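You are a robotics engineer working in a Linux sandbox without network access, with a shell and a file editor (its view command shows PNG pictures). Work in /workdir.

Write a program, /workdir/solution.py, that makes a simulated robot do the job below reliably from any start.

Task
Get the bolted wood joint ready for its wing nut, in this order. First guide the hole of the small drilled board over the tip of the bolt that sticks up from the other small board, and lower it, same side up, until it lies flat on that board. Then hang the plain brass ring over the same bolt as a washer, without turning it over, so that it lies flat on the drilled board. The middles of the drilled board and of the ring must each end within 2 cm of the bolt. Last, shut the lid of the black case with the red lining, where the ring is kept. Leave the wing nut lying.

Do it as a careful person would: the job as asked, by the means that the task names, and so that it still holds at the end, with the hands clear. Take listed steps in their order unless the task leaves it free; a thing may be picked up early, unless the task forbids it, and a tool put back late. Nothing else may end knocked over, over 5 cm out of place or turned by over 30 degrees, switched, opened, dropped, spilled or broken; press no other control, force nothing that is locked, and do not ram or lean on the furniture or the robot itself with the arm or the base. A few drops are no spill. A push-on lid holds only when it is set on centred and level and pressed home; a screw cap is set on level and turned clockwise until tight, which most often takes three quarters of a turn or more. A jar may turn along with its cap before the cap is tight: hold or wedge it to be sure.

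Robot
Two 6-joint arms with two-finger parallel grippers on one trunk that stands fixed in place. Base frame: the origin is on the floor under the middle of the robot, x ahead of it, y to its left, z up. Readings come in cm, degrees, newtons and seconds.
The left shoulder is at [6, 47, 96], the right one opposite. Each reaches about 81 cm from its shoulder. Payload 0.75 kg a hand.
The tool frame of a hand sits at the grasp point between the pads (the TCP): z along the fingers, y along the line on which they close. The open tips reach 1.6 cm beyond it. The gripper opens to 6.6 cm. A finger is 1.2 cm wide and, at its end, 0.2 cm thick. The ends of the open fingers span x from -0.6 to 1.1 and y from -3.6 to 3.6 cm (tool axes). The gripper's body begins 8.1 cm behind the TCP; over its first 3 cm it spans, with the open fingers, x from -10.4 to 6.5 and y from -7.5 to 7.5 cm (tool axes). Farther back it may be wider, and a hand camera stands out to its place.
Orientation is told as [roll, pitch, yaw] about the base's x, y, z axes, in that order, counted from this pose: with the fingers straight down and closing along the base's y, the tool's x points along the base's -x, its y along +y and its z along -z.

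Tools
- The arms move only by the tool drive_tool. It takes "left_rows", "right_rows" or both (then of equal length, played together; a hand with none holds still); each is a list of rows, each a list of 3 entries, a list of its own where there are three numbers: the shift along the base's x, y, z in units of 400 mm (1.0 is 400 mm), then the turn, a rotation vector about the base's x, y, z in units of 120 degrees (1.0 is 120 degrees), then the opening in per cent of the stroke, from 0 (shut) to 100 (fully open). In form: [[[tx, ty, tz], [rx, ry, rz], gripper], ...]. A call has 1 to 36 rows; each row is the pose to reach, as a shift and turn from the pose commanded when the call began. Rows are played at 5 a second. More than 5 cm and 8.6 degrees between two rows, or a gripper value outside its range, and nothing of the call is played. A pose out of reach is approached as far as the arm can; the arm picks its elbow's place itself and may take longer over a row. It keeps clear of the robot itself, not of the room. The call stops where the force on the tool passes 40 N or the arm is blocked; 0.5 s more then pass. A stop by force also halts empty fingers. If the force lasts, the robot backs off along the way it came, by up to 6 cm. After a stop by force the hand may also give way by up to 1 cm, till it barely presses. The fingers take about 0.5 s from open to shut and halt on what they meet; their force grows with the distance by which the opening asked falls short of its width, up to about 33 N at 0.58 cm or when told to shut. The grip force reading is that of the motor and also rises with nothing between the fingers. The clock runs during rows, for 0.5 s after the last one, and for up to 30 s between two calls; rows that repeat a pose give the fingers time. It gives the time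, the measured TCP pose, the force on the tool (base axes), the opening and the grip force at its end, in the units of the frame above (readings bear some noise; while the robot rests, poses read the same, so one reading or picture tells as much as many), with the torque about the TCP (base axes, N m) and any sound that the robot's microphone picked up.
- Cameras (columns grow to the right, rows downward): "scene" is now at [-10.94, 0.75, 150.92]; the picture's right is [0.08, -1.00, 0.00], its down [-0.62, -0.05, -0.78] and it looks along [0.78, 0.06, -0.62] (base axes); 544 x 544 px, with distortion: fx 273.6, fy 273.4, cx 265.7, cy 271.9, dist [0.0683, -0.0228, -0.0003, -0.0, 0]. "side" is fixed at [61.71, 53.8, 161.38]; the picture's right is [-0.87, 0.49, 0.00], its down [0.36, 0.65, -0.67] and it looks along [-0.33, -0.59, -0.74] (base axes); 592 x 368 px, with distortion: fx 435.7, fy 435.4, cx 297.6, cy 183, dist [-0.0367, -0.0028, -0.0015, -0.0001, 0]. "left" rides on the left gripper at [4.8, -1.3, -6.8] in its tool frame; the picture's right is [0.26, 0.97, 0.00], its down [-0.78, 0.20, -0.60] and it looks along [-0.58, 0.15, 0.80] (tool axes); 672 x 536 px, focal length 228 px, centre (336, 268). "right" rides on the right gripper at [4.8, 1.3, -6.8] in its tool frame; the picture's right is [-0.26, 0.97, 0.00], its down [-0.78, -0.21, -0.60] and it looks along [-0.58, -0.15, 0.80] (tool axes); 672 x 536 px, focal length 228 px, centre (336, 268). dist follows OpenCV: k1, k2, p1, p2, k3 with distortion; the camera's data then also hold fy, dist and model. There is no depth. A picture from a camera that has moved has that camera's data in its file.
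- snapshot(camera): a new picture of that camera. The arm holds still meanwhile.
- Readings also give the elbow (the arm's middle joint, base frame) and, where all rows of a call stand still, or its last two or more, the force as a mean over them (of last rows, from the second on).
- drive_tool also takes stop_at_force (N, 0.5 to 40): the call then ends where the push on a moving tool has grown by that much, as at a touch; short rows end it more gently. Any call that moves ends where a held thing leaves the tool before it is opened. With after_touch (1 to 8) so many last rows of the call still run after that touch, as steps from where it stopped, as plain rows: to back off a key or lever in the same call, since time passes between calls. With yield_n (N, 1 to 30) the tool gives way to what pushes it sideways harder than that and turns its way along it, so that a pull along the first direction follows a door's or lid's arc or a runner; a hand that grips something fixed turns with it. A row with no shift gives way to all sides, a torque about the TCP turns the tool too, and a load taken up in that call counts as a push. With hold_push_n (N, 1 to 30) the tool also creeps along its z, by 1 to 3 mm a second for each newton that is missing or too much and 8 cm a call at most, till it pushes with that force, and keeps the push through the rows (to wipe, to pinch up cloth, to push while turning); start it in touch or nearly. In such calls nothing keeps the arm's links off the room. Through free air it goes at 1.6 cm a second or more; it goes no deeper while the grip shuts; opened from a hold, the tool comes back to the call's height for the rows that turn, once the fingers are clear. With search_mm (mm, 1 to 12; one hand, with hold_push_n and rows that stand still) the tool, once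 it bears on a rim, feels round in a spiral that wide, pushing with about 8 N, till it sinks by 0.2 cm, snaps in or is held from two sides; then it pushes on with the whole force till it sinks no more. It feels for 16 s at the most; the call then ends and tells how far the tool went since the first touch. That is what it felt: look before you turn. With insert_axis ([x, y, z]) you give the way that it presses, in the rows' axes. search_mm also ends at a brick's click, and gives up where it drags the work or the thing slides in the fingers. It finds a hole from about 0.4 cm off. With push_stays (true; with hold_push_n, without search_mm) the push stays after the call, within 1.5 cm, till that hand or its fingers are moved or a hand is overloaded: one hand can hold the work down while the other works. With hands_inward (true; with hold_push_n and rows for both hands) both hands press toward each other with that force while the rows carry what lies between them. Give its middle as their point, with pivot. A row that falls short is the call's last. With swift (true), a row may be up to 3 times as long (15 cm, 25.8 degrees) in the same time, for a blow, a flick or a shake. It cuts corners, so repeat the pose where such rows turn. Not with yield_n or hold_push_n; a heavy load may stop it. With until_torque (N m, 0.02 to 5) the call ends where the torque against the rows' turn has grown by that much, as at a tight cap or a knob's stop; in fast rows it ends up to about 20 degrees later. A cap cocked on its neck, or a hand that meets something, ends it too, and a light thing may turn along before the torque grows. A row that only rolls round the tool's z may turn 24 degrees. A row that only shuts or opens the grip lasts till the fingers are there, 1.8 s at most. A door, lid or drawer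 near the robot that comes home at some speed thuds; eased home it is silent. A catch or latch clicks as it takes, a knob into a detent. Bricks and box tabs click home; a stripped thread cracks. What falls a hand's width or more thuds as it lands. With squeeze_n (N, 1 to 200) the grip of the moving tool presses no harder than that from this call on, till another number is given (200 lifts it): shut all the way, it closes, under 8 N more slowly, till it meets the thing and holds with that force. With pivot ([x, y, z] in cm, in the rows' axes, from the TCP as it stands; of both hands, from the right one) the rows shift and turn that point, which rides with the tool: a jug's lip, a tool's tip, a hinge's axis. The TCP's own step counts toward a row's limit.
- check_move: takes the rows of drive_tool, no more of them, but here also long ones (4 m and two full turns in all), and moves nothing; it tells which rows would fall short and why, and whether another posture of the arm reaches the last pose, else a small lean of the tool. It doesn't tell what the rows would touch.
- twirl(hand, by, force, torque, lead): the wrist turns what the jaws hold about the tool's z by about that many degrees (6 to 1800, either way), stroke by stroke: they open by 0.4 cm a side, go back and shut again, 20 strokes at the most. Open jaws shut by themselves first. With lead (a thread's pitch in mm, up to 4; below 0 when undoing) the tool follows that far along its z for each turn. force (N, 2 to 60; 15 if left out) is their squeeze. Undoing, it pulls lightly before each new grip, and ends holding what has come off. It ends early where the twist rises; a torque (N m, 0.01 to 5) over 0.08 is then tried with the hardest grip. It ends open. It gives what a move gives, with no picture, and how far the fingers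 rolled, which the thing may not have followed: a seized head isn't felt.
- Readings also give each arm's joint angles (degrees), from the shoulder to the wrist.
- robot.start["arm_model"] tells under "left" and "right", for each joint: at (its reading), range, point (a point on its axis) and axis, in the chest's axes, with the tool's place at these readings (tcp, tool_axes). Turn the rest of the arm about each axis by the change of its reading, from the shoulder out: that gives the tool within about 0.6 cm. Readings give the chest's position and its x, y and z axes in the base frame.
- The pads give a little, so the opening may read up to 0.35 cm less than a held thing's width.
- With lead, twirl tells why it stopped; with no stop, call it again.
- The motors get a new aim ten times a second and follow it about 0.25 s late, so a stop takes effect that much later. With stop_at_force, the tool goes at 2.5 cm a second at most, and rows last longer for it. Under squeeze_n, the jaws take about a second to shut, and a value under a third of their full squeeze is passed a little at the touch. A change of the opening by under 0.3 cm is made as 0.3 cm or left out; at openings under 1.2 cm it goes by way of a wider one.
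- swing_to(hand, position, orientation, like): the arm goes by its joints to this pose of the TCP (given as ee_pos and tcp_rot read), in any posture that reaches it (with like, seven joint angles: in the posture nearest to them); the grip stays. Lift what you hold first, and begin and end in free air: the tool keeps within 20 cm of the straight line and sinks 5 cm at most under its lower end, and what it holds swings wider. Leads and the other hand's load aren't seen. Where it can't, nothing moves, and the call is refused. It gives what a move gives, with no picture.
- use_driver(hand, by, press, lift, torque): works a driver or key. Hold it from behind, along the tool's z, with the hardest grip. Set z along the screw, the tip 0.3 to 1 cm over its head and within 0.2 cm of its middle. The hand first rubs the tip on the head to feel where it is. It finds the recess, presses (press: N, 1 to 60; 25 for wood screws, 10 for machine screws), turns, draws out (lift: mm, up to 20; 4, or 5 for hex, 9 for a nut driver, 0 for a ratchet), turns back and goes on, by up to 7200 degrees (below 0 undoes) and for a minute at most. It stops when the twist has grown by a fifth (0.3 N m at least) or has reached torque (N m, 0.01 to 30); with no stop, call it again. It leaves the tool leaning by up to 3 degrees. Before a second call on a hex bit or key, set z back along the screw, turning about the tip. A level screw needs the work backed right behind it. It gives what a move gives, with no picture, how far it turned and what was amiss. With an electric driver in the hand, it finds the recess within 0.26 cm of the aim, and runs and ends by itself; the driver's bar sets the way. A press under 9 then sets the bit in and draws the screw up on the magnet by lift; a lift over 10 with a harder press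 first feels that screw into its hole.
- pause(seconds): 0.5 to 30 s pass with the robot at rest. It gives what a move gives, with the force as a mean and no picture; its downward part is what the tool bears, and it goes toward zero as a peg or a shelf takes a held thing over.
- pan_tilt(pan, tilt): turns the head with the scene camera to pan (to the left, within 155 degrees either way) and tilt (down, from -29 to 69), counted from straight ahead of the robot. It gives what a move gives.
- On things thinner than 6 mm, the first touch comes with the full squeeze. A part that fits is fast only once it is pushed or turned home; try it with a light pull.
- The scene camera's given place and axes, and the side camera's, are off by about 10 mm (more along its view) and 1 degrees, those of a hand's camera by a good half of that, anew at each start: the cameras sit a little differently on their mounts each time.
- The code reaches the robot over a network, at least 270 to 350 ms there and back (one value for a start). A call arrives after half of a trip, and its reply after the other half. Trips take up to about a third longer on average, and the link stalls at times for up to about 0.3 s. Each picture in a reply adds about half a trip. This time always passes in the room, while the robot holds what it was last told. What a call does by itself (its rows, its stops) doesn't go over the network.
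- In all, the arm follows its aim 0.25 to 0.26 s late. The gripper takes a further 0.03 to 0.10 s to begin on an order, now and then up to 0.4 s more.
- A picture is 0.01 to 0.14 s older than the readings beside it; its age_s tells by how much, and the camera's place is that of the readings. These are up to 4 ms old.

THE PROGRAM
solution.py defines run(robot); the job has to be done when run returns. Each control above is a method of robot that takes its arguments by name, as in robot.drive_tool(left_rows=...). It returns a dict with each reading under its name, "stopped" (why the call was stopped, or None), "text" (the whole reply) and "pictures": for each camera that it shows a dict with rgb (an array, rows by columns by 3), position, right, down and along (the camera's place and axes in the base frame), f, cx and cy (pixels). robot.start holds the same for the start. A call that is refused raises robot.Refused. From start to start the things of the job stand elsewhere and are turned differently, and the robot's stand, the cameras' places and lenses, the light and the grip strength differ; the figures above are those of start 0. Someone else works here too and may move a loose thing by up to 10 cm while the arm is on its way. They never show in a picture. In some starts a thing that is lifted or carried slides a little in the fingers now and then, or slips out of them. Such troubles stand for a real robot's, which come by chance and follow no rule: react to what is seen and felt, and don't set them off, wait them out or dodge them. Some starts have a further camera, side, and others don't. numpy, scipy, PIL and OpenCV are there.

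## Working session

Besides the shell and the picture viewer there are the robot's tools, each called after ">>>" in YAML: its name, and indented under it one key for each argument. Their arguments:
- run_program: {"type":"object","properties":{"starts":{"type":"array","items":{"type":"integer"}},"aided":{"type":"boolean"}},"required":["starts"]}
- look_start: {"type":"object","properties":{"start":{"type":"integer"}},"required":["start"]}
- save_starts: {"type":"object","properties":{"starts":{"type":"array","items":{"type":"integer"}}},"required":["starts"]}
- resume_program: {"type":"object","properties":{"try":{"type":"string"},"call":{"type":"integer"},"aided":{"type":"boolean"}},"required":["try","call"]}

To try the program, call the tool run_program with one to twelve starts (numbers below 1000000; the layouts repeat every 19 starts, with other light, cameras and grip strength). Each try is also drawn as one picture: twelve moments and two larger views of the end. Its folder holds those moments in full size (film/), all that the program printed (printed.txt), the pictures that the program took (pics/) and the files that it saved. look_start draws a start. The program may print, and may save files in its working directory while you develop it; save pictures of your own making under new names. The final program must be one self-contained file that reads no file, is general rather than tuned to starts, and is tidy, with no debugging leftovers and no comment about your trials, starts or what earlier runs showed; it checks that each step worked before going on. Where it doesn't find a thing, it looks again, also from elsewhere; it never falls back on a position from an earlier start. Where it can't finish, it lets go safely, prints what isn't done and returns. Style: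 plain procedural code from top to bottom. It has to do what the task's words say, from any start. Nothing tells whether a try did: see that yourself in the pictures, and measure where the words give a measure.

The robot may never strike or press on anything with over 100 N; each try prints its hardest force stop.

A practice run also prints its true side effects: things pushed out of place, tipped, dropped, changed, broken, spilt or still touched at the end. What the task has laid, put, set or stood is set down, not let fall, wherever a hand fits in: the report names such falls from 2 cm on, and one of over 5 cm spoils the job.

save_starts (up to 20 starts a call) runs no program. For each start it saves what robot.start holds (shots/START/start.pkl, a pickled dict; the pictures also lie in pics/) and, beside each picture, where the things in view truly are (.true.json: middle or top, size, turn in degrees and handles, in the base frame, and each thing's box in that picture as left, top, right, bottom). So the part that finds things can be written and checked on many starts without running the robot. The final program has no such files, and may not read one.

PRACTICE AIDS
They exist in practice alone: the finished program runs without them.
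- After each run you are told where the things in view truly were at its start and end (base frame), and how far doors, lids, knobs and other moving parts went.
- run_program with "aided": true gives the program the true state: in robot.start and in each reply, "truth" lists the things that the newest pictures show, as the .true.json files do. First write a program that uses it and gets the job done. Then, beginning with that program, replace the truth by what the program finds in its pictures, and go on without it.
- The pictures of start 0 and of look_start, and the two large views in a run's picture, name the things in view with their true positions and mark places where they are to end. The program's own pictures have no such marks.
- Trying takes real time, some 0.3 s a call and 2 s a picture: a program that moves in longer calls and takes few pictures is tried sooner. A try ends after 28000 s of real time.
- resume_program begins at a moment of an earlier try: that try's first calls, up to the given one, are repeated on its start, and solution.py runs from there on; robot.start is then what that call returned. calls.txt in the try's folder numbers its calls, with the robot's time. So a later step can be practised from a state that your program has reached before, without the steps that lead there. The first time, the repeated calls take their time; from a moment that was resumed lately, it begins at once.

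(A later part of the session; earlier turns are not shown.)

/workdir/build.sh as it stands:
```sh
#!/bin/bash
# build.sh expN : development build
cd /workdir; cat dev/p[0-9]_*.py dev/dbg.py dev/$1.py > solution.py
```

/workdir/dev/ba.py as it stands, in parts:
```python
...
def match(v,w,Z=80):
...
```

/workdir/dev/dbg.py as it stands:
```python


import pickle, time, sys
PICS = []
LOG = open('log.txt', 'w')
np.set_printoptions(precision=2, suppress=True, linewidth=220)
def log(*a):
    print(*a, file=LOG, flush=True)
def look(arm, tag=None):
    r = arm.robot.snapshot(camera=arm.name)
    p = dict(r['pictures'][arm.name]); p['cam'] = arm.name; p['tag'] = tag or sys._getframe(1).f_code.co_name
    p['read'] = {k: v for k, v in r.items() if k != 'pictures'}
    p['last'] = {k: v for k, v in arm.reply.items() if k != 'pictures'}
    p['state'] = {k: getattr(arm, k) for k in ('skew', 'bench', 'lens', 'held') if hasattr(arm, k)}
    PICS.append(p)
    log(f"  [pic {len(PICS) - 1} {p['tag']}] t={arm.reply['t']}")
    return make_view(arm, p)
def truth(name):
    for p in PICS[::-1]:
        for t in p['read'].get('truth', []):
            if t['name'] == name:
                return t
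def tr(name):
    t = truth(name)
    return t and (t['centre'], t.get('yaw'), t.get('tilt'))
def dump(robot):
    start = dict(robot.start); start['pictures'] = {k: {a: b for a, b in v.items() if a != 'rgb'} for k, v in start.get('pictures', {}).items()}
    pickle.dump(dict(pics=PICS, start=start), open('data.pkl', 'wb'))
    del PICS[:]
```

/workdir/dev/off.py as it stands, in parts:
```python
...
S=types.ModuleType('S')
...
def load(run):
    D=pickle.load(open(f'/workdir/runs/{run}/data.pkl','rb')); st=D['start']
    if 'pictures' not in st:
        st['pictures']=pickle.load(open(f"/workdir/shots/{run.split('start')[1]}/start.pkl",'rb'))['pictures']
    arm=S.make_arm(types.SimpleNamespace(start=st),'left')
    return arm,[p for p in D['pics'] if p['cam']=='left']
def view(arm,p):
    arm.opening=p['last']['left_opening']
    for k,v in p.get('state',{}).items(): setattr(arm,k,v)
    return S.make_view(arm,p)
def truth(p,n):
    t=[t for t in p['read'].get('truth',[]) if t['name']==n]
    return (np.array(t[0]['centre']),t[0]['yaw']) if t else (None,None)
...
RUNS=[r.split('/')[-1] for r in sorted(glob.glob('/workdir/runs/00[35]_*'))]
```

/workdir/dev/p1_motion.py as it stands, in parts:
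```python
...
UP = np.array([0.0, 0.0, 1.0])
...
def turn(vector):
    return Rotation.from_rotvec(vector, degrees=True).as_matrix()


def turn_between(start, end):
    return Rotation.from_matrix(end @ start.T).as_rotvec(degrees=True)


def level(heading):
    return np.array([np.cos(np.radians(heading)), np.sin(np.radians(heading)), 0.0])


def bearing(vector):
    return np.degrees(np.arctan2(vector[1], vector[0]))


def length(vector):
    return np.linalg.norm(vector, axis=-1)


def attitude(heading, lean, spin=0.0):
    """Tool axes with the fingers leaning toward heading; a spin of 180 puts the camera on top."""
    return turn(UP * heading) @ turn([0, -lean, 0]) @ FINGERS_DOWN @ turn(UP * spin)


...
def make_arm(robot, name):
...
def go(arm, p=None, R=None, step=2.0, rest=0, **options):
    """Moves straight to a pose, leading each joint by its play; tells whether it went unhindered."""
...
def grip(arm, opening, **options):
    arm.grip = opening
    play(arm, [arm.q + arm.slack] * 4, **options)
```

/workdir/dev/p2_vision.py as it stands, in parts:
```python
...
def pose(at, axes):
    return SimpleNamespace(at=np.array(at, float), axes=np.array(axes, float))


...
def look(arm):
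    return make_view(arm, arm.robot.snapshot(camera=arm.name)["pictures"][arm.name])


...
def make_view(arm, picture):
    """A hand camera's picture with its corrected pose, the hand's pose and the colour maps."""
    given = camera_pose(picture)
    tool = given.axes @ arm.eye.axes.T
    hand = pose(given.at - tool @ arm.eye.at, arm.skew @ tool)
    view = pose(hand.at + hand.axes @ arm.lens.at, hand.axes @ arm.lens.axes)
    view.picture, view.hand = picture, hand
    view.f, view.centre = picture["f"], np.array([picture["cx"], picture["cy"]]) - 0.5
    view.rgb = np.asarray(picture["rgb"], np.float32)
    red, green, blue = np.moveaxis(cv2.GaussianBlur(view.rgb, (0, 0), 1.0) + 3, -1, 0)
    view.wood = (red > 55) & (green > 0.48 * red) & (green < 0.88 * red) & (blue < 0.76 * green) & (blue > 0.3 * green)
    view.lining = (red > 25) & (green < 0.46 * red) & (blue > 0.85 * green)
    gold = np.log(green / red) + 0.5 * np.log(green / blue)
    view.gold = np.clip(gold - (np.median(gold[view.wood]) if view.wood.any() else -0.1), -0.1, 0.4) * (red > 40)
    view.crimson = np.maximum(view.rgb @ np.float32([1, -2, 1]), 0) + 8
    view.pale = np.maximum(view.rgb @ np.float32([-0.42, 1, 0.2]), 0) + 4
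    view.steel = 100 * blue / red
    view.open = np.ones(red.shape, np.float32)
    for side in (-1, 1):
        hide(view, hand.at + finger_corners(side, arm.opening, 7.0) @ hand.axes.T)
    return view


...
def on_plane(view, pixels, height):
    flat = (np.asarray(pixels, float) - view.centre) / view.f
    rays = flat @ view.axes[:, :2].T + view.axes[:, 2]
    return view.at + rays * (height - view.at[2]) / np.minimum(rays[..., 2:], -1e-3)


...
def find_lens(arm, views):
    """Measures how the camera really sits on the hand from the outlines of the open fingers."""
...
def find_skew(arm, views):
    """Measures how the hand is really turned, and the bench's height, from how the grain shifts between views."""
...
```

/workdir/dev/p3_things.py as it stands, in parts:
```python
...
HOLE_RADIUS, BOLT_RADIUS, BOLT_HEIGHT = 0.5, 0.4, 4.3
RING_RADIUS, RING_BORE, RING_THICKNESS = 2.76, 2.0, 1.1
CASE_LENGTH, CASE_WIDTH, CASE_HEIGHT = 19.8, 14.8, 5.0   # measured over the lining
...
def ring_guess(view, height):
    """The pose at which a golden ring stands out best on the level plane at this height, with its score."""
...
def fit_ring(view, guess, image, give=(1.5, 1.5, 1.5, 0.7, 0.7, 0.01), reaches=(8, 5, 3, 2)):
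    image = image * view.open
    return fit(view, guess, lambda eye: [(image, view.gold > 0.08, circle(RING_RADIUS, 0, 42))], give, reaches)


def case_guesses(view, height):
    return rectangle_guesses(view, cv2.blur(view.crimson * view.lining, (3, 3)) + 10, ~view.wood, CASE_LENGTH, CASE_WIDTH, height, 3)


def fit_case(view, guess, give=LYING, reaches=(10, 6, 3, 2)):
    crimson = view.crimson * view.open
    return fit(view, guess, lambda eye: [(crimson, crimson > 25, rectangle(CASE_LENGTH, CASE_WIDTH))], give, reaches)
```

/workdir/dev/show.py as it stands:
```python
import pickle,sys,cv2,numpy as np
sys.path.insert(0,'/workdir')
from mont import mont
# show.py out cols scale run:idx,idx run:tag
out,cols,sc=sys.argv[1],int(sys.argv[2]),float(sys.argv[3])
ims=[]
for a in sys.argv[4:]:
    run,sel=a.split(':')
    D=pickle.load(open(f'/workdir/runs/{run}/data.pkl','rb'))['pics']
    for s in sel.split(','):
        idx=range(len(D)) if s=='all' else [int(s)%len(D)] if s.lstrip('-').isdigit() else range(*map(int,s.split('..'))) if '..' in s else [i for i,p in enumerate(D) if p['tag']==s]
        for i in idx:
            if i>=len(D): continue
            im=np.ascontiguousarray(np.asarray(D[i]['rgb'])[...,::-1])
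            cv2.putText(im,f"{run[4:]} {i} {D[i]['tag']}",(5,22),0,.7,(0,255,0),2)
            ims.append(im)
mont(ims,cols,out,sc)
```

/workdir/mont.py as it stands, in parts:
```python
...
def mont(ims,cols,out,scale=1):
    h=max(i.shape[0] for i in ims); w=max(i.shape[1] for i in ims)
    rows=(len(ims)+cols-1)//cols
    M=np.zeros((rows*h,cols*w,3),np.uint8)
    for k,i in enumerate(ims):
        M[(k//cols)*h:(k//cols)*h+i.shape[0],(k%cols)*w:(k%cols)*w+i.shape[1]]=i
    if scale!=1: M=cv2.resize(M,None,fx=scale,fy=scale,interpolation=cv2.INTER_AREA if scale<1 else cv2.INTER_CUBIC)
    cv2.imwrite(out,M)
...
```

View /workdir/start0/pics/000_scene.png

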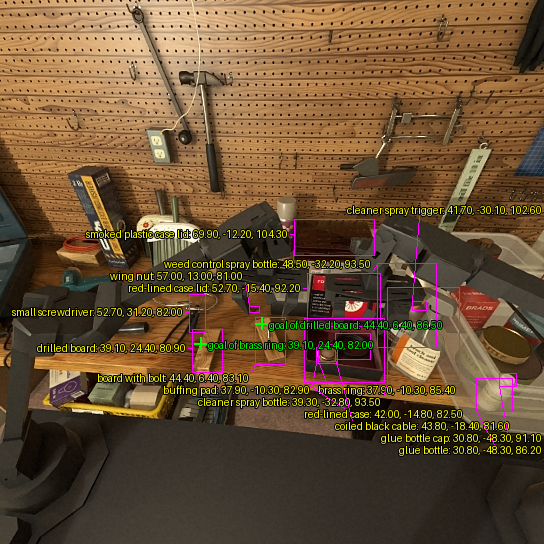

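View /workdir/start0/pics/000_side.png

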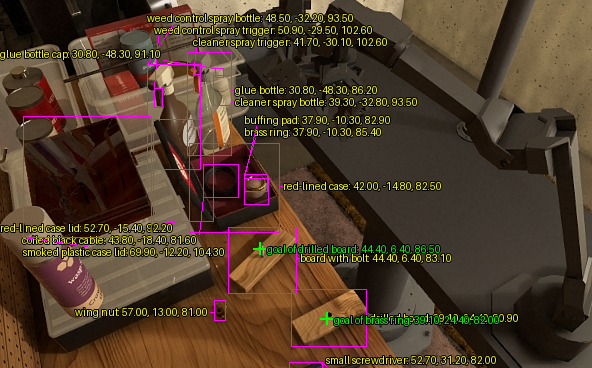

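```bash
cd /workdir && cat dev/exp4.py && cat dev/exp6.py && cat mont.py && cat zoom.py && cat dev/t9.py && ls runs && python3 -c "
import json
d=json.load(open('shots/0/pics/000_scene.true.json')) if __import__('os').path.exists('shots/0/pics/000_scene.true.json') else None
print(type(d))
for t in (d if isinstance(d,list) else d.get('things',d)): print(t)
"; ls shots/0 shots/0/pics
```

```text
def truth(p,n):
    return np.array([t['centre'] for t in p['read']['truth'] if t['name']==n][0])
def run(robot):
    L,Rt=make_arm(robot,'left'),make_arm(robot,'right')
    def mv(p,R,tag):
        go(L,p,R); go(L,p,R,rest=1); return snap(L,tag)
    try:
        go(Rt,[22,-30,116],attitude(0,0))
        go(L,[34,14,110],attitude(0,10,90))
        R=attitude(0,30,180)
        go(L,[36,12,105],R)
        T={}
        for p in ([40,16,102],[46,13,100],[40,9,100]):
            s=mv(p,R,'survey'); T.update({t['name']:np.array(t['centre']) for t in s['read']['truth']})
        hole=T['drilled board']
        for p in ([hole[0]-4,hole[1]-1,92],[hole[0]-1,hole[1],87]):
            s=mv(p,R,'board')
        T.update({t['name']:np.array(t['centre']) for t in s['read']['truth']})
        bolt=T['board with bolt']
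        go(L,L.p+[0,0,6],R)
        s=mv([bolt[0]-4,bolt[1]+3,92],attitude(-10,30,180),'bolt')
        ring=T['brass ring']
        h=bearing(ring-L.shoulder)+12
        d=length((ring-L.shoulder)[:2]); lean=max(30,np.degrees(np.arcsin((d-58.3)/20))) if d>58.3 else 30
        print(d,lean)
        R=attitude(h,lean,180)
        go(L,[ring[0]-6,ring[1]+16,100],R)
        for back,up in ((8,12),(3,7),(1,4)):
            mv(ring-back*level(h)+up*UP,R,'ring'); print(L.q.round(0))
    finally:
        dump(robot)


def run(robot):
    L,Rt=make_arm(robot,'left'),make_arm(robot,'right')
    rng=np.random.default_rng(1); out=[]
    go(Rt,[22,-30,116],attitude(0,0))
    go(L,[34,14,110],attitude(0,10,90))
    go(L,[36,12,105],attitude(0,30,180))
    for p,R in (([44,8,92],attitude(-10,30,180)),([38,-10,93],attitude(-48,38,180))):
        go(L,p,R); go(L,p,R,rest=1)
        cp,cR,_=forward(L,L.q+L.slack); qc=L.q+L.slack; q0=L.q.copy(); seq=[]
        for k in range(70):
            want=np.array(p)+rng.normal(0,.25,3)
            dq=line(L,want,R,9)[-1]-L.q
            L.slack=np.clip(L.slack+12*dq,-PLAY,PLAY)*rng.uniform(.6,1.1,6) if k else L.slack
            new=L.q+dq+L.slack
            # exact bookkeeping of the commanded pose
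            p1,R1,_=forward(L,new); n=rng.integers(1,4)
            rows=[[((p1-cp)*s/40).tolist(),(turn_between(cR,R1)*s/120).tolist(),100.] for s in list(np.arange(1,n+1)/n)+[1]*2]
            take_readings(L,robot.drive_tool(left_rows=rows)); cp,cR=p1,R1
            J=forward(L,L.q)[2]; W=np.r_[np.array(L.reply['left_wrist_force'])*.01,np.radians(L.reply['left_moment'])]
            seq.append(np.r_[new,L.q,np.degrees(J.T@W),n,L.reply['t'],np.array(L.reply['left_joint angles'])[JOINTS]])
        out.append(np.array(seq))
    pickle.dump(out,open('fr.pkl','wb'))
import cv2,sys,numpy as np
def mont(ims,cols,out,scale=1):
    h=max(i.shape[0] for i in ims); w=max(i.shape[1] for i in ims)
    rows=(len(ims)+cols-1)//cols
    M=np.zeros((rows*h,cols*w,3),np.uint8)
    for k,i in enumerate(ims):
        M[(k//cols)*h:(k//cols)*h+i.shape[0],(k%cols)*w:(k%cols)*w+i.shape[1]]=i
    if scale!=1: M=cv2.resize(M,None,fx=scale,fy=scale,interpolation=cv2.INTER_AREA if scale<1 else cv2.INTER_CUBIC)
    cv2.imwrite(out,M)
if __name__=='__main__':
    out=sys.argv[1]; cols=int(sys.argv[2]); sc=float(sys.argv[3])
    mont([cv2.imread(f) for f in sys.argv[4:]],cols,out,sc)
import cv2,json,sys,numpy as np
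from mont import mont
name=sys.argv[1]; cams=sys.argv[2].split(','); starts=[int(a) for a in sys.argv[3].split(',')]
ims=[]
for s in starts:
    for c in cams:
        T={t['name']:t for t in json.load(open(f'shots/{s}/pics/000_{c}.true.json'))['things']}
        if name in T and 'box' in T[name]:
            l,t,r,b=T[name]['box']; im=cv2.imread(f'shots/{s}/pics/000_{c}.png')
            cx,cy=(l+r)/2,(t+b)/2; h=max(r-l,b-t)*0.65
            k=400/(2*h)
            ims.append(cv2.warpAffine(im,np.array([[k,0,200-k*cx],[0,k,200-k*cy]]),(400,400),flags=cv2.INTER_CUBIC))
mont(ims,4,'v/z.png')
from off import *
ims=[]
def px(p,P):
    X=np.array([p['right'],p['down'],p['along']])@(np.array(P)-p['position']); return p['f']*X[:2]/X[2]+[p['cx'],p['cy']],X[2]
for s in (0,3,5):
    p=pickle.load(open(f'/workdir/runs/003_start{s}/data.pkl','rb'))['pics'][21]
    c,_=px(p,truth(p,'brass ring')[0])
    im=cv2.getRectSubPix(np.asarray(p['rgb'])[...,::-1].copy(),(200,180),(c[0],c[1]-15))[::-1,::-1]
    ims.append((255*(im/255)**.6).astype(np.uint8))
for run,i in (('003_start0',11),('005_start17',5),('005_start15',3)):
    p=load(run)[1][i]; c,_=px(p,truth(p,'buffing pad')[0])
    im=cv2.getRectSubPix(np.asarray(p['rgb'])[...,::-1].copy(),(140,126),(c[0]+10,c[1]))
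    ims.append(cv2.resize((255*(im/255)**.6).astype(np.uint8),(200,180),interpolation=cv2.INTER_CUBIC))
mont(ims,3,'/workdir/v/a.png',2)
002_start1
003_start0
003_start3
003_start5
003_start9
004_start3
005_start1
005_start15
005_start17
005_start2
005_start4
005_start6
005_start7
005_start8
006_start0
006_start3
006_start7
007_start0
007_start3
007_start7
008_start0
008_start7
<class 'dict'>
{'name': 'drilled board', 'centre': [39.1, 24.4, 80.9], 'size': [5.0, 14.0, 1.9], 'yaw': -90.0, 'tilt': 0, 'foot_top_z': [80.0, 81.9], 'box': [192, 329, 222, 372]}
{'name': 'board with bolt', 'centre': [44.4, 6.4, 83.1], 'size': [16.0, 5.0, 6.2], 'yaw': 22.0, 'tilt': 0, 'foot_top_z': [80.0, 86.2], 'box': [255, 317, 285, 364]}
{'name': 'brass ring', 'centre': [37.9, -10.3, 85.4], 'size': [5.5, 5.6, 1.1], 'yaw': -90.0, 'tilt': 0, 'foot_top_z': [84.9, 86.0], 'box': [318, 344, 337, 361]}
{'name': 'red-lined case lid', 'centre': [52.7, -15.4, 92.2], 'handles': [[53.9, -15.4, 100.1]], 'moves': 'turns', 'axis': [0.05, 1.0, 0.0], 'pivot': [49.7, -15.2, 85.0], 'now': 104.0, 'shut_open': [0.0, 104.0], 'box': [307, 273, 380, 326]}
{'name': 'cleaner spray trigger', 'centre': [41.7, -30.1, 102.6], 'moves': 'turns', 'axis': [-0.74, 0.67, 0.0], 'pivot': [41.3, -30.6, 104.8], 'now': -0.0, 'shut_open': [0.0, 22.0], 'box': [412, 301, 426, 310]}
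{'name': 'buffing pad', 'centre': [37.9, -10.3, 82.9], 'size': [5.6, 5.6, 5.0], 'yaw': -90.0, 'tilt': 0, 'foot_top_z': [80.4, 85.4], 'box': [316, 347, 337, 363]}
{'name': 'weed control spray trigger', 'centre': [50.9, -29.5, 102.6], 'moves': 'turns', 'axis': [-0.74, 0.67, 0.0], 'pivot': [50.5, -30.0, 104.8], 'now': -0.0, 'shut_open': [0.0, 22.0]}
{'name': 'cleaner spray bottle', 'centre': [39.3, -32.8, 93.5], 'size': [11.2, 6.3, 27.0], 'yaw': -132.0, 'tilt': 0, 'foot_top_z': [80.0, 107.0], 'box': [387, 287, 459, 383]}
{'name': 'red-lined case', 'centre': [42.0, -14.8, 82.5], 'size': [20.4, 15.4, 5.0], 'yaw': -93.0, 'tilt': 0, 'foot_top_z': [80.0, 85.0], 'box': [304, 318, 384, 382]}
{'name': 'coiled black cable', 'centre': [43.8, -18.4, 81.6], 'corners': [[47.5, -17.5, 82.2], [43.2, -14.1, 81.4], [40.1, -19.9, 82.4], [43.7, -23.0, 80.7]], 'top_z': 82.8, 'box': [335, 333, 370, 359]}
{'name': 'weed control spray bottle', 'centre': [48.5, -32.2, 93.5], 'size': [11.2, 6.3, 27.0], 'yaw': -132.0, 'tilt': 0, 'foot_top_z': [80.0, 107.0], 'box': [377, 263, 436, 347]}
{'name': 'glue bottle cap', 'centre': [30.8, -48.3, 91.1], 'size': [2.2, 2.2, 1.6], 'yaw': -150.0, 'tilt': 0, 'foot_top_z': [90.3, 91.9], 'box': [499, 373, 516, 386]}
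{'name': 'wing nut', 'centre': [57.0, 13.0, 81.0], 'size': [4.1, 1.7, 2.1], 'yaw': -90.0, 'tilt': 0, 'foot_top_z': [80.0, 82.1], 'box': [249, 306, 259, 312]}
{'name': 'small screwdriver', 'centre': [52.7, 31.2, 82.0], 'size': [15.0, 1.8, 1.8], 'yaw': -2.0, 'tilt': 152, 'foot_top_z': [79.6, 84.3], 'box': [189, 294, 205, 332]}
{'name': 'glue bottle', 'centre': [30.8, -48.3, 86.2], 'size': [4.2, 4.2, 10.8], 'yaw': -150.0, 'tilt': 0, 'foot_top_z': [80.8, 91.6], 'box': [476, 378, 512, 411]}
{'name': 'smoked plastic case lid', 'centre': [69.9, -12.2, 104.3], 'handles': [[60.7, -12.1, 102.9]], 'moves': 'turns', 'axis': [0.01, 1.0, 0.0], 'pivot': [79.0, -12.2, 102.5], 'now': -0.0, 'shut_open': [0.0, 100.0], 'box': [294, 219, 374, 255]}
shots/0:
pics
start.pkl

shots/0/pics:
000_left.json
000_left.png
000_left.true.json
000_right.json
000_right.png
000_right.true.json
000_scene.json
000_scene.png
000_scene.true.json
000_side.json
000_side.png
000_side.true.json
```

```bash
cd /workdir && python3 dev/show.py v/a.png 3 0.8 005_start2:6,7,8 005_start1:6,7,8
```

```text
(no output)
```

View /workdir/v/a.png

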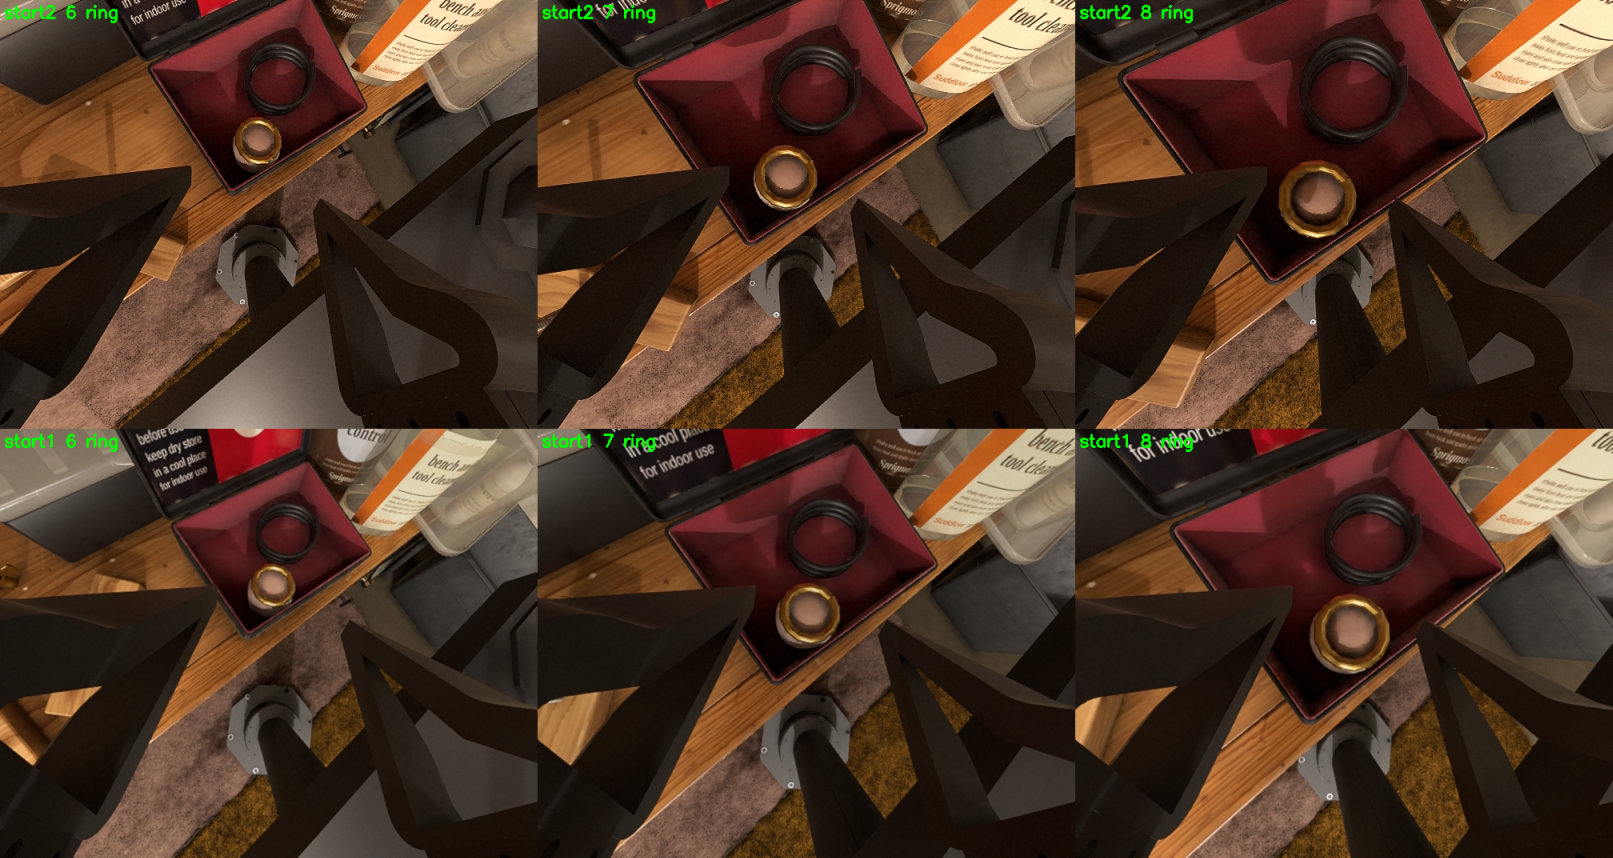

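```bash
cd /workdir/dev && sed -i 's/RING_RADIUS, RING_BORE, RING_THICKNESS = 2.76, 2.0, 1.1/RING_RADIUS, RING_BORE, RING_THICKNESS = 2.53, 1.8, 1.1/' p3_things.py && cat t8.py && cat > t10.py <<'E'
from off import *
ims=[]
for run,idx in (('005_start1',(2,6,8)),('005_start2',(2,6,8)),('005_start8',(2,6,8))):
    arm,P=load(run)
    for i in idx:
        v=view(arm,P[i]); im=np.dstack([v.wood*120,v.lining*120,np.clip(v.crimson*2,0,255)]).astype(np.uint8)
        ims.append(im)
mont(ims,3,'/workdir/v/a.png',.6)
E
python3 t10.py
```

```text
from off import *
ims=[]
for run in RUNS[4:]:
    arm,P=load(run); S.find_lens(arm,[view(arm,p) for p in P[:3]])
    for k in range(2): S.find_skew(arm,[view(arm,p) for p in P[:3]])
    for i in (2,6,7,8):
        v=view(arm,P[i]); G=S.case_guesses(v,arm.bench+5)
        out=f'{run[4:]:8}{i} {len(G)}'; C=None
        if G: C=S.fit_case(v,G[0],[1.5,1.5,1.5,3,3,3]); out+=f' case {C.at-truth(P[i],"red-lined case")[0]} n{np.degrees(C.axes[:2,2])} m{C.match[0]:.2f} s{C.shown[0]:.2f} {S.bearing(C.axes[:,0]):.0f}'
        g=S.ring_guess(v,arm.bench+5.5); r=S.fit_ring(v,g,v.rgb[...,1]-v.rgb[...,2]+20); r2=S.fit_ring(v,g,v.gold+.3)
        out+=f' ring {g.score:.2f} m{r.match[0]:.2f} {r2.match[0]:.2f}'
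        if C: out+=f' {(r.at-C.at)@C.axes} {(r2.at-C.at)@C.axes[:,2]:.2f}'
        print(out)
        if i in(2,8): ims.append(draw(v,[C,r],(60,0,612,400),.8,out[:10]))
mont(ims[:12],4,'/workdir/v/a.png')
```

View /workdir/v/a.png

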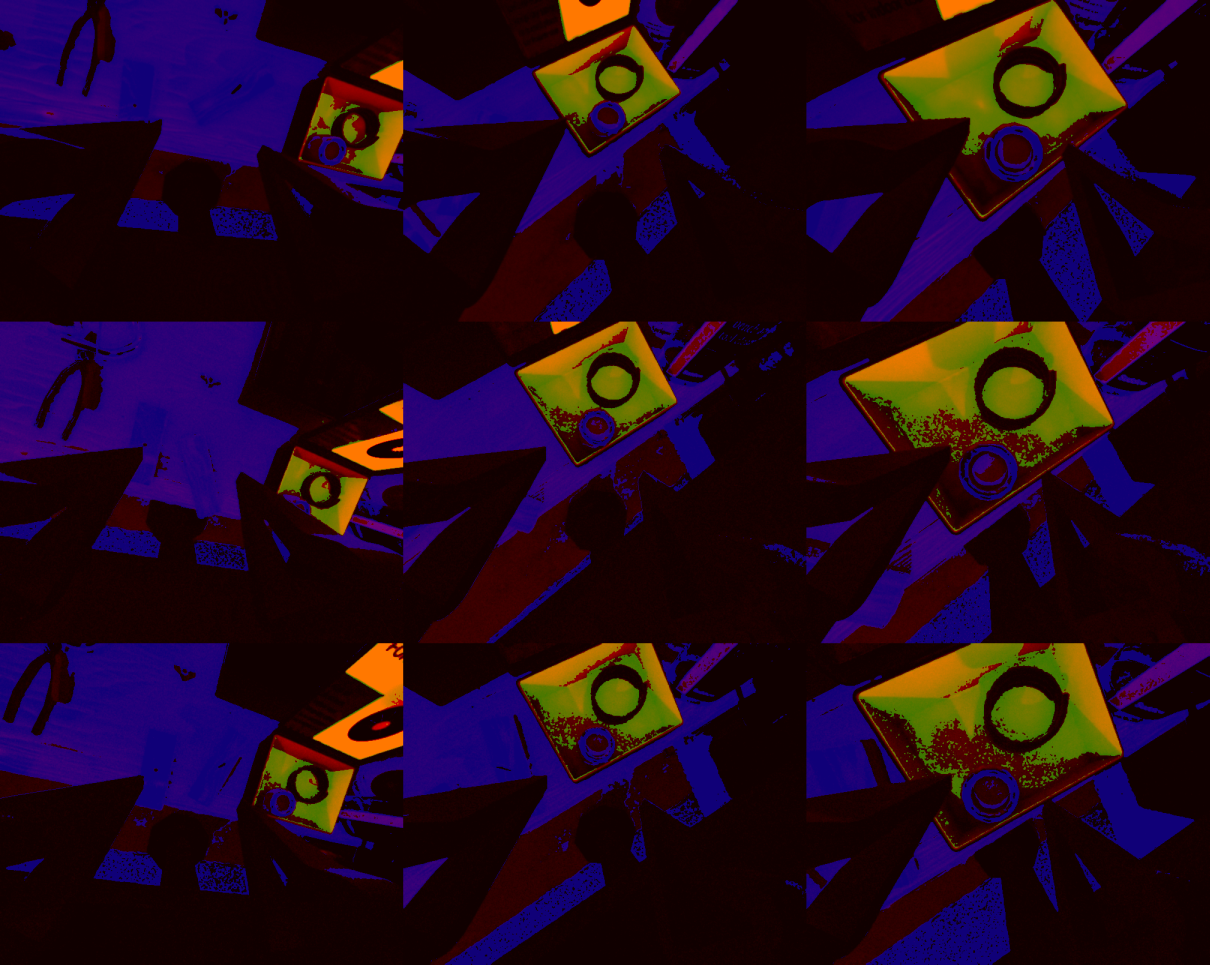

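```bash
cd /workdir/dev && cat > t10.py <<'E'
from off import *
ims=[]
for run in RUNS[4:]:
    arm,P=load(run); S.find_lens(arm,[view(arm,p) for p in P[:3]])
    for k in range(2): S.find_skew(arm,[view(arm,p) for p in P[:3]])
    for i in (0,2,6,7,8):
        v=view(arm,P[i]); G=S.case_guesses(v,arm.bench+5)
        out=f'{run[4:]:8}{i} {len(G)}'
        t=truth(P[i],"red-lined case")[0]
        for g in G:
            C=S.fit_case(v,g,[1.5,1.5,1.5,3,3,5]); out+=f' | {C.at-(t if t is not None else 0)} m{C.match[0]:.2f} s{C.shown[0]:.2f} {S.bearing(C.axes[:,0]):.0f}'
        print(out)
    v=view(arm,P[6]); m=v.lining; c=v.rgb[m]; 
    print('   g/r percentiles',np.percentile(c[:,1]/c[:,0],[5,25,50,75,95]),np.percentile(c[:,0],[5,25,50,75,95]))
E
python3 t10.py
```

```text
start1  0 0
start1  2 0
start1  6 2 | [ 1.38 -2.49  3.17] m0.56 s0.94 177 | [-0.93 -0.41  2.18] m1.00 s0.97 86
start1  7 3 | [ 1.84 -1.82  3.  ] m0.54 s0.78 -3 | [ 3.41 -1.87  3.02] m0.38 s0.72 -3 | [-0.69 -0.36  2.15] m1.00 s0.92 86
start1  8 0
   g/r percentiles [0.07 0.25 0.33 0.37 0.43] [ 42.  64.  85. 135. 177.]
start15 0 2 | [ 43.33 -22.44  85.23] m0.44 s0.44 48 | [ 46.26 -15.58  87.97] m0.42 s0.92 76
start15 2 0
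start15 6 2 | [-0.48 -0.44  2.59] m1.00 s0.67 87 | [ 0.92 -0.51  2.67] m0.48 s0.58 87
start15 7 1 | [-0.45 -0.44  2.6 ] m1.00 s0.64 87
start15 8 1 | [-0.41 -0.42  2.58] m1.00 s0.53 87
   g/r percentiles [0.22 0.3  0.35 0.38 0.43] [ 36.  51.  62.  90. 142.]
start17 0 2 | [4.15 4.68 6.23] m0.36 s1.00 76 | [ 5.32 -0.26  1.35] m0.49 s0.97 86
start17 2 3 | [ 1.83 -6.31  1.4 ] m0.35 s0.94 178 | [15.98 -9.94  2.1 ] m0.53 s0.53 86 | [15.94 -8.65  1.81] m0.43 s0.58 88
start17 6 3 | [-0.21  0.79  2.14] m1.00 s0.81 88 | [1.12 0.73 2.29] m0.48 s0.69 88 | [-0.39 -0.73  2.91] m0.70 s0.75 88
start17 7 1 | [-0.03  0.71  2.22] m1.00 s0.75 88
start17 8 1 | [0.01 0.67 2.26] m1.00 s0.58 88
   g/r percentiles [0.26 0.32 0.36 0.39 0.43] [ 48.  65.  80. 137. 168.]
start2  0 2 | [ 43.64 -25.35  85.07] m0.23 s0.83 36 | [ 44.14 -27.44  82.9 ] m0.50 s0.83 27
start2  2 1 | [ 48.81 -20.84  84.34] m0.44 s1.00 90
start2  6 3 | [ 0.42 -0.05  2.91] m1.00 s0.92 87 | [ 2.8  -3.38  2.43] m0.65 s0.72 177 | [2.87 2.27 1.98] m0.59 s0.94 176
start2  7 3 | [ 0.26 -0.06  2.78] m1.00 s0.78 87 | [ 2.69 -2.11  3.46] m0.58 s0.67 177 | [ 2.28 -0.13  3.12] m0.40 s0.69 83
start2  8 1 | [ 0.2  -0.03  2.73] m1.00 s0.64 87
   g/r percentiles [0.12 0.28 0.33 0.38 0.43] [ 34.4  57.   74.  125.  152. ]
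start4  0 1 | [ 36.95 -23.11  86.11] m0.36 s0.39 37
start4  2 3 | [ 2.22 -6.83  4.41] m0.62 s0.36 63 | [ 4.94 -4.77  2.7 ] m0.27 s0.61 63 | [-5.46 -4.98  2.48] m0.85 s0.36 19
start4  6 3 | [-0.58 -0.92  2.97] m1.00 s0.75 87 | [ 0.7  -0.93  3.29] m0.57 s0.64 86 | [ 4.61 -2.05  2.81] m0.37 s0.53 76
start4  7 1 | [-0.7  -0.87  2.86] m1.00 s0.67 87
start4  8 0
   g/r percentiles [0.21 0.3  0.34 0.38 0.43] [ 39.  58.  70. 113. 146.]
start6  0 0
start6  2 1 | [ 47.41 -16.43  88.65] m0.31 s1.00 72
start6  6 3 | [-0.31 -0.04  2.34] m1.00 s0.92 87 | [ 2.05 -3.07  2.08] m0.65 s0.72 177 | [ 1.17 -0.08  2.55] m0.52 s0.86 87
start6  7 1 | [-0.27 -0.04  2.28] m1.00 s0.83 87
start6  8 1 | [-0.22 -0.02  2.26] m1.00 s0.69 87
   g/r percentiles [0.13 0.33 0.36 0.39 0.43] [ 52.  72.  90. 133. 234.]
start7  0 1 | [ 47.26 -10.16  89.58] m0.33 s1.00 70
start7  2 1 | [16.15 -7.35  2.4 ] m0.41 s0.61 88
start7  6 2 | [-0.19  0.34  2.56] m1.00 s0.72 88 | [1.19 0.29 2.61] m0.52 s0.64 88
start7  7 1 | [-0.09  0.25  2.64] m1.00 s0.64 88
start7  8 1 | [-0.05  0.22  2.66] m1.00 s0.56 88
   g/r percentiles [0.2  0.32 0.36 0.39 0.43] [ 33.  54.  66.  94. 136.]
start8  0 2 | [5.45 0.24 2.11] m0.42 s1.00 85 | [16.62 -5.01  2.03] m0.31 s0.81 84
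start8  2 3 | [ 15.89 -14.65   1.38] m0.24 s0.69 83 | [ 16.01 -11.63   1.77] m0.28 s0.81 84 | [ 2.22 -5.74  1.95] m0.33 s1.00 177
start8  6 3 | [0.47 0.66 2.39] m1.00 s0.83 86 | [1.66 0.58 2.55] m0.40 s0.69 86 | [ 2.8  -1.82  2.52] m0.57 s0.64 176
start8  7 1 | [0.39 0.65 2.32] m1.00 s0.75 86
start8  8 2 | [0.38 0.63 2.32] m1.00 s0.64 86 | [ 2.89 -1.39  2.92] m0.55 s0.56 176
   g/r percentiles [0.17 0.28 0.34 0.39 0.43] [ 32.  49.  62. 117. 142.]
```

```bash
cd /workdir/dev && python3 - <<'E'
import re
s=open('p3_things.py').read()
a=s.index('def case_guesses'); b=s.index('def fit_case')
s=s[:a]+'''def red_patches(view, height):
    """The outlines of the largest patches of dark red, laid on the level plane at this height."""
    mask = cv2.morphologyEx(cv2.medianBlur(np.uint8(view.lining), 3), cv2.MORPH_CLOSE, np.ones((3, 3)))
    patches = sorted(cv2.findContours(mask, cv2.RETR_EXTERNAL, cv2.CHAIN_APPROX_SIMPLE)[0], key=cv2.contourArea)[::-1]
    return [on_plane(view, cv2.convexHull(patch)[:, 0], height) for patch in patches[:3] if cv2.contourArea(patch) > 600]


def case_guesses(view, height):
    """Poses of the case's rim that share a corner with a patch of lining."""
    guesses = []
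    for patch in red_patches(view, height):
        sides = np.roll(patch, 1, 0) - patch
        for side in sides[np.argsort(-length(sides))[:3]]:
            for heading in (bearing(side), bearing(side) + 90):
                axes = turn(UP * heading)
                low, high = (patch @ axes).min(0), (patch @ axes).max(0)
                spare = [CASE_LENGTH, CASE_WIDTH, 0] - (high - low)
                for corner in ([1, 1, 0], [1, -1, 0], [-1, 1, 0], [-1, -1, 0]):
                    at = axes @ ((low + high + spare * corner) / 2)
                    if -2.5 < spare[:2].min() and spare.max() < 8 and not any(
                            length(at - other.at) < 0.8 and abs(other.axes[:, 0] @ axes[:, 0]) > 0.995 for other in guesses):
                        guesses.append(pose(at, axes))
    return guesses


'''+s[b:]
open('p3_things.py','w').write(s)
s=open('p2_vision.py').read()
s=s.replace("view.lining = (red > 25) & (green < 0.46 * red) & (blue > 0.85 * green)","view.lining = (red > 25) & (green < 0.5 * red) & (green > 0.2 * red) & (blue > 0.75 * green)")
open('p2_vision.py','w').write(s)
E
cat > t10.py <<'E'
from off import *
import time
for run in RUNS[4:]:
    arm,P=load(run); S.find_lens(arm,[view(arm,p) for p in P[:3]])
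    for k in range(2): S.find_skew(arm,[view(arm,p) for p in P[:3]])
    for i in (0,2,6,7,8):
        v=view(arm,P[i]); t0=time.time(); G=S.case_guesses(v,arm.bench+5)
        out=f'{run[4:]:8}{i} {len(G)}'
        t=truth(P[8],"red-lined case")[0]
        C=sorted([S.fit_case(v,g,[1.5,1.5,1.5,3,3,5]) for g in G],key=lambda c:-c.match[0])
        for c in C[:1]: out+=f' | {c.at-t} m{c.match[0]:.2f} s{c.shown[0]:.2f} {S.bearing(c.axes[:,0]):.0f}'
        print(out,np.array([c.match[0] for c in C[1:6]]),[ (p.mean(0)-t)[:2].round(0).tolist() for p in S.red_patches(v,85)] if i<3 else '',f'{time.time()-t0:.1f}')
E
python3 t10.py
```

```text
start1  0 24 | [ 1.71 -8.78  3.03] m0.60 s0.42 176 [0.6  0.58 0.57 0.55 0.5 ] [[-2.0, -5.0], [0.0, 8.0], [1.0, 1.0]] 0.1
start1  2 16 | [-2.43  2.89  2.38] m0.62 s0.67 -180 [0.58 0.5  0.5  0.4  0.33] [[-3.0, -5.0], [0.0, 7.0], [1.0, 1.0]] 0.1
start1  6 2 | [-0.93 -0.41  2.18] m1.00 s0.97 -94 [1.]  0.0
start1  7 2 | [-0.69 -0.36  2.15] m1.00 s0.92 -94 [1.]  0.0
start1  8 4 | [-0.58 -0.39  2.23] m1.00 s0.78 87 [1.   0.73 0.54]  0.0
start15 0 12 | [-3.15 -4.3   2.48] m0.80 s0.56 -2 [0.8  0.8  0.55 0.48 0.42] [[-1.0, -8.0], [2.0, 6.0], [1.0, 0.0]] 0.1
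start15 2 8 | [-2.73 -6.3   1.19] m0.83 s0.50 -2 [0.72 0.42 0.26 0.24 0.22] [[-1.0, -7.0], [1.0, 6.0], [1.0, -0.0]] 0.0
start15 6 1 | [-0.48 -0.44  2.59] m1.00 s0.67 -93 []  0.0
start15 7 4 | [-0.45 -0.44  2.6 ] m1.00 s0.64 -93 [0.79 0.41 0.41]  0.0
start15 8 4 | [-0.41 -0.42  2.58] m1.00 s0.53 -93 [0.47 0.39 0.35]  0.0
start17 0 22 | [-0.28  0.7   2.04] m1.00 s0.97 88 [0.64 0.59 0.54 0.5  0.45] [[-2.0, -5.0], [1.0, 9.0], [0.0, 2.0]] 0.1
start17 2 54 | [-0.39  0.74  1.83] m1.00 s0.83 88 [1.   1.   1.   0.75 0.64] [[-2.0, -5.0], [0.0, 5.0], [11.0, -6.0]] 0.3
start17 6 1 | [-0.21  0.79  2.14] m1.00 s0.81 -92 []  0.0
start17 7 1 | [-0.03  0.71  2.22] m1.00 s0.75 88 []  0.0
start17 8 1 | [0.01 0.67 2.26] m1.00 s0.58 -92 []  0.0
start2  0 22 | [-2.84 -2.76  2.72] m0.80 s0.56 -2 [0.79 0.73 0.68 0.63 0.61] [[-1.0, -6.0], [3.0, 7.0], [1.0, 1.0]] 0.1
start2  2 20 | [-2.77 -3.3   2.52] m0.80 s0.56 -2 [0.8  0.8  0.72 0.71 0.68] [[-2.0, -6.0], [3.0, 7.0], [1.0, 1.0]] 0.1
start2  6 1 | [ 0.42 -0.06  2.91] m1.00 s0.92 87 []  0.0
start2  7 1 | [ 0.26 -0.06  2.78] m1.00 s0.78 87 []  0.0
start2  8 4 | [ 0.2  -0.04  2.73] m1.00 s0.64 -93 [0.73 0.55 0.38]  0.0
start4  0 0 [] [[0.0, -8.0], [2.0, 6.0], [1.0, 1.0]] 0.0
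start4  2 0 [] [[1.0, -9.0], [2.0, 6.0], [1.0, -1.0]] 0.0
start4  6 1 | [-0.58 -0.92  2.97] m1.00 s0.75 -93 []  0.0
start4  7 1 | [-0.7  -0.87  2.86] m1.00 s0.67 87 []  0.0
start4  8 4 | [-0.7  -0.87  2.81] m1.00 s0.50 -93 [0.44 0.37 0.35]  0.0
start6  0 12 | [-2.66 -3.88  2.05] m0.75 s0.67 -2 [0.71 0.58 0.54 0.45 0.42] [[-1.0, -6.0], [2.0, 8.0]] 0.1
start6  2 16 | [-2.85 -3.6   2.38] m0.80 s0.56 -1 [0.79 0.57 0.55 0.54 0.53] [[-1.0, -6.0], [2.0, 7.0], [1.0, 1.0]] 0.1
start6  6 1 | [-0.31 -0.04  2.34] m1.00 s0.92 87 []  0.0
start6  7 1 | [-0.27 -0.04  2.28] m1.00 s0.83 -93 []  0.0
start6  8 1 | [-0.22 -0.02  2.26] m1.00 s0.69 87 []  0.0
start7  0 16 | [-2.7  -3.58  2.31] m0.81 s0.58 -1 [0.79 0.77 0.68 0.65 0.55] [[-1.0, -6.0], [2.0, 7.0], [1.0, 1.0]] 0.1
start7  2 20 | [-2.43 -5.41  0.88] m0.85 s0.56 -1 [0.82 0.82 0.72 0.59 0.55] [[-2.0, -6.0], [2.0, 7.0], [1.0, 1.0]] 0.1
start7  6 1 | [-0.19  0.34  2.56] m1.00 s0.72 88 []  0.0
start7  7 1 | [-0.09  0.25  2.64] m1.00 s0.64 88 []  0.0
start7  8 4 | [-0.05  0.22  2.66] m1.00 s0.56 -92 [0.86 0.29 0.28]  0.0
start8  0 34 | [-0.01  0.81  2.24] m1.00 s1.00 -94 [1.   1.   0.6  0.59 0.56] [[-2.0, -4.0], [12.0, -5.0], [1.0, 5.0]] 0.2
start8  2 30 | [0.1  0.81 2.21] m1.00 s0.83 86 [1.   0.75 0.67 0.62 0.58] [[-2.0, -5.0], [1.0, 8.0], [1.0, 1.0]] 0.2
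start8  6 1 | [0.47 0.66 2.39] m1.00 s0.83 -94 []  0.0
start8  7 1 | [0.39 0.65 2.32] m1.00 s0.75 86 []  0.0
start8  8 1 | [0.38 0.63 2.32] m1.00 s0.64 86 []  0.0
```

```bash
cd /workdir/dev && cat > exp7.py <<'E'


def lidnow(arm):
    r=arm.robot.snapshot(camera='scene')
    t=[t for t in r['truth'] if t['name']=='red-lined case lid']
    return t and t[0]['now']
def run(robot):
    global LOG
    LOG=open('log.txt','w')
    L,Rt=make_arm(robot,'left'),make_arm(robot,'right')
    try:
        go(Rt,[22,-30,116],attitude(0,0))
        go(L,[34,14,110],attitude(0,10,90))
        R=attitude(0,30,180)
        go(L,[36,12,105],R)
        V=[]
        for p in ([38,14,100],[44,16,100],[42,20,100]):
            go(L,p,R,rest=1); V.append(look(L,'survey'))
        find_lens(L,V)
        for k in range(2): log(find_skew(L,[make_view(L,v.picture) for v in V]),turn_between(np.eye(3),L.skew),L.bench)
        c=red_patches(make_view(L,V[0].picture),L.bench+5)[0].mean(0)
        def reach(p):
            d=length((p-L.shoulder)[:2]); return bearing(p-L.shoulder)+12,max(30,np.degrees(np.arcsin(np.clip((d-58.3)/20,0,.7))))
        c=c+[-3,9,0]
        h,lean=reach(c); R=attitude(h,lean,180)
        go(L,[c[0]-6,c[1]+16,100],R)
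        go(L,c-8*level(h)+12*UP,R,rest=1); v=look(L,'case')
        C=max([fit_case(v,g,[1.5,1.5,1.5,3,3,5]) for g in case_guesses(v,L.bench+5)],key=lambda c:c.match[0])
        r=fit_ring(v,ring_guess(v,C.at[2]+.45),v.rgb[...,1]-v.rgb[...,2]+20)
        log('case',C.at,C.match,np.degrees(C.axes[:2,2]),'ring',r.at,r.match,(r.at-C.at)@C.axes,tr('brass ring'))
        case=C
        h,lean=reach(r.at); R=attitude(h,lean,180)
        low=np.array([-.26,0,1.6])
        for up in (4,1.8,0.8,0,0):
            aim=r.at-.13*level(h)+(up-.4)*UP-R@low
            go(L,L.p+aim-v.hand.at,R,step=.7 if up<3 else 2,rest=1); v=look(L,'down')
            C=fit_case(v,C,[1,1,1,2,2,2]); r=fit_ring(v,r,v.rgb[...,1]-v.rgb[...,2]+20)
            log(up,'case',C.at,np.array(C.match),np.degrees(C.axes[:2,2]),'ring',r.at,np.array(r.match),(r.at-C.at)@C.axes,'low',v.hand.at+v.hand.axes@low-r.at,tr('brass ring'))
        grip(L,0); log('grip',L.opening,L.reply['left_grip_force'],L.reply['stopped'])
        v=look(L,'grip'); r=fit_ring(v,r,v.rgb[...,1]-v.rgb[...,2]+20); log(r.at,r.match,(r.at-v.hand.at)@v.hand.axes,tr('brass ring'),tr('buffing pad'))
        held=pose((r.at-v.hand.at)@v.hand.axes,v.hand.axes.T@r.axes)
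        def see(tag):
            v=look(L,tag); g=pose(v.hand.at+v.hand.axes@held.at,v.hand.axes@held.axes)
            r=fit_ring(v,g,v.gold+.3); log(tag,r.at-g.at,r.match,L.opening,tr('brass ring'),tr('buffing pad'),tr('board with bolt'))
            return v,g
        go(L,L.p+1.5*UP,step=.5,rest=1); see('lift')
        go(L,L.p+4*UP,rest=1); see('lift')
        go(L,[L.p[0],L.p[1]+12,93],R,rest=1); see('carry')
        c=np.array(tr('board with bolt')[0]); R=attitude(h+20,lean,180)
        go(L,np.r_[c[:2],92],R,rest=1); v,g=see('over')
        for z in (88,85,83.3,82.6):
            c=np.array(tr('board with bolt')[0]); 
            go(L,L.p+np.r_[c[:2],z]-tr('brass ring')[0],R,step=1,rest=1); v,g=see('over')
        grip(L,100); see('open'); go(L,L.p+10*UP,R); see('up')
        go(L,[32,18,102],attitude(-35,45,180)); look(L,'park')
        back=case.axes[:,1]*np.sign(case.axes[0,1]); left=np.cross(UP,back)
        hinge=case.at+7.7*back+4*left
        log('hinge',hinge,tr('red-lined case'))
        Rt.grip=0
        R=attitude(10,25)
        def tip(angle,along,off):
            a=np.radians(angle); return hinge+along*(-np.cos(a)*back+np.sin(a)*UP)+off*(np.sin(a)*back+np.cos(a)*UP)-R@[0,0,1.6]
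        go(Rt,[28,-14,112],R); log(Rt.q)
        go(Rt,tip(104,21,4.5),R); log(Rt.q,Rt.p)
        go(Rt,tip(104,13.5,4.5),R,step=1); log(Rt.q,Rt.p,Rt.reply['stopped'],lidnow(Rt)); look(L,'lid')
        for a in (100,90,80,70,60,45,30,15,5,0,-3):
            go(Rt,tip(a,13.5,2.6),R,step=1,rest=1); log(a,Rt.p-tip(a,13.5,2.6),Rt.reply['right_wrist_force'],Rt.reply['text'][-200:] if 'sound' in Rt.reply['text'].lower() else '',lidnow(Rt))
            if a in (80,45,0): look(L,'lid')
        log({k:v for k,v in Rt.reply.items() if k!='pictures' and k!='truth'})
        go(Rt,Rt.p+10*UP,R); log(lidnow(Rt)); look(L,'end')
    finally:
        dump(robot)
E
cd .. && ./build.sh exp7
```

```text
(no output)
```

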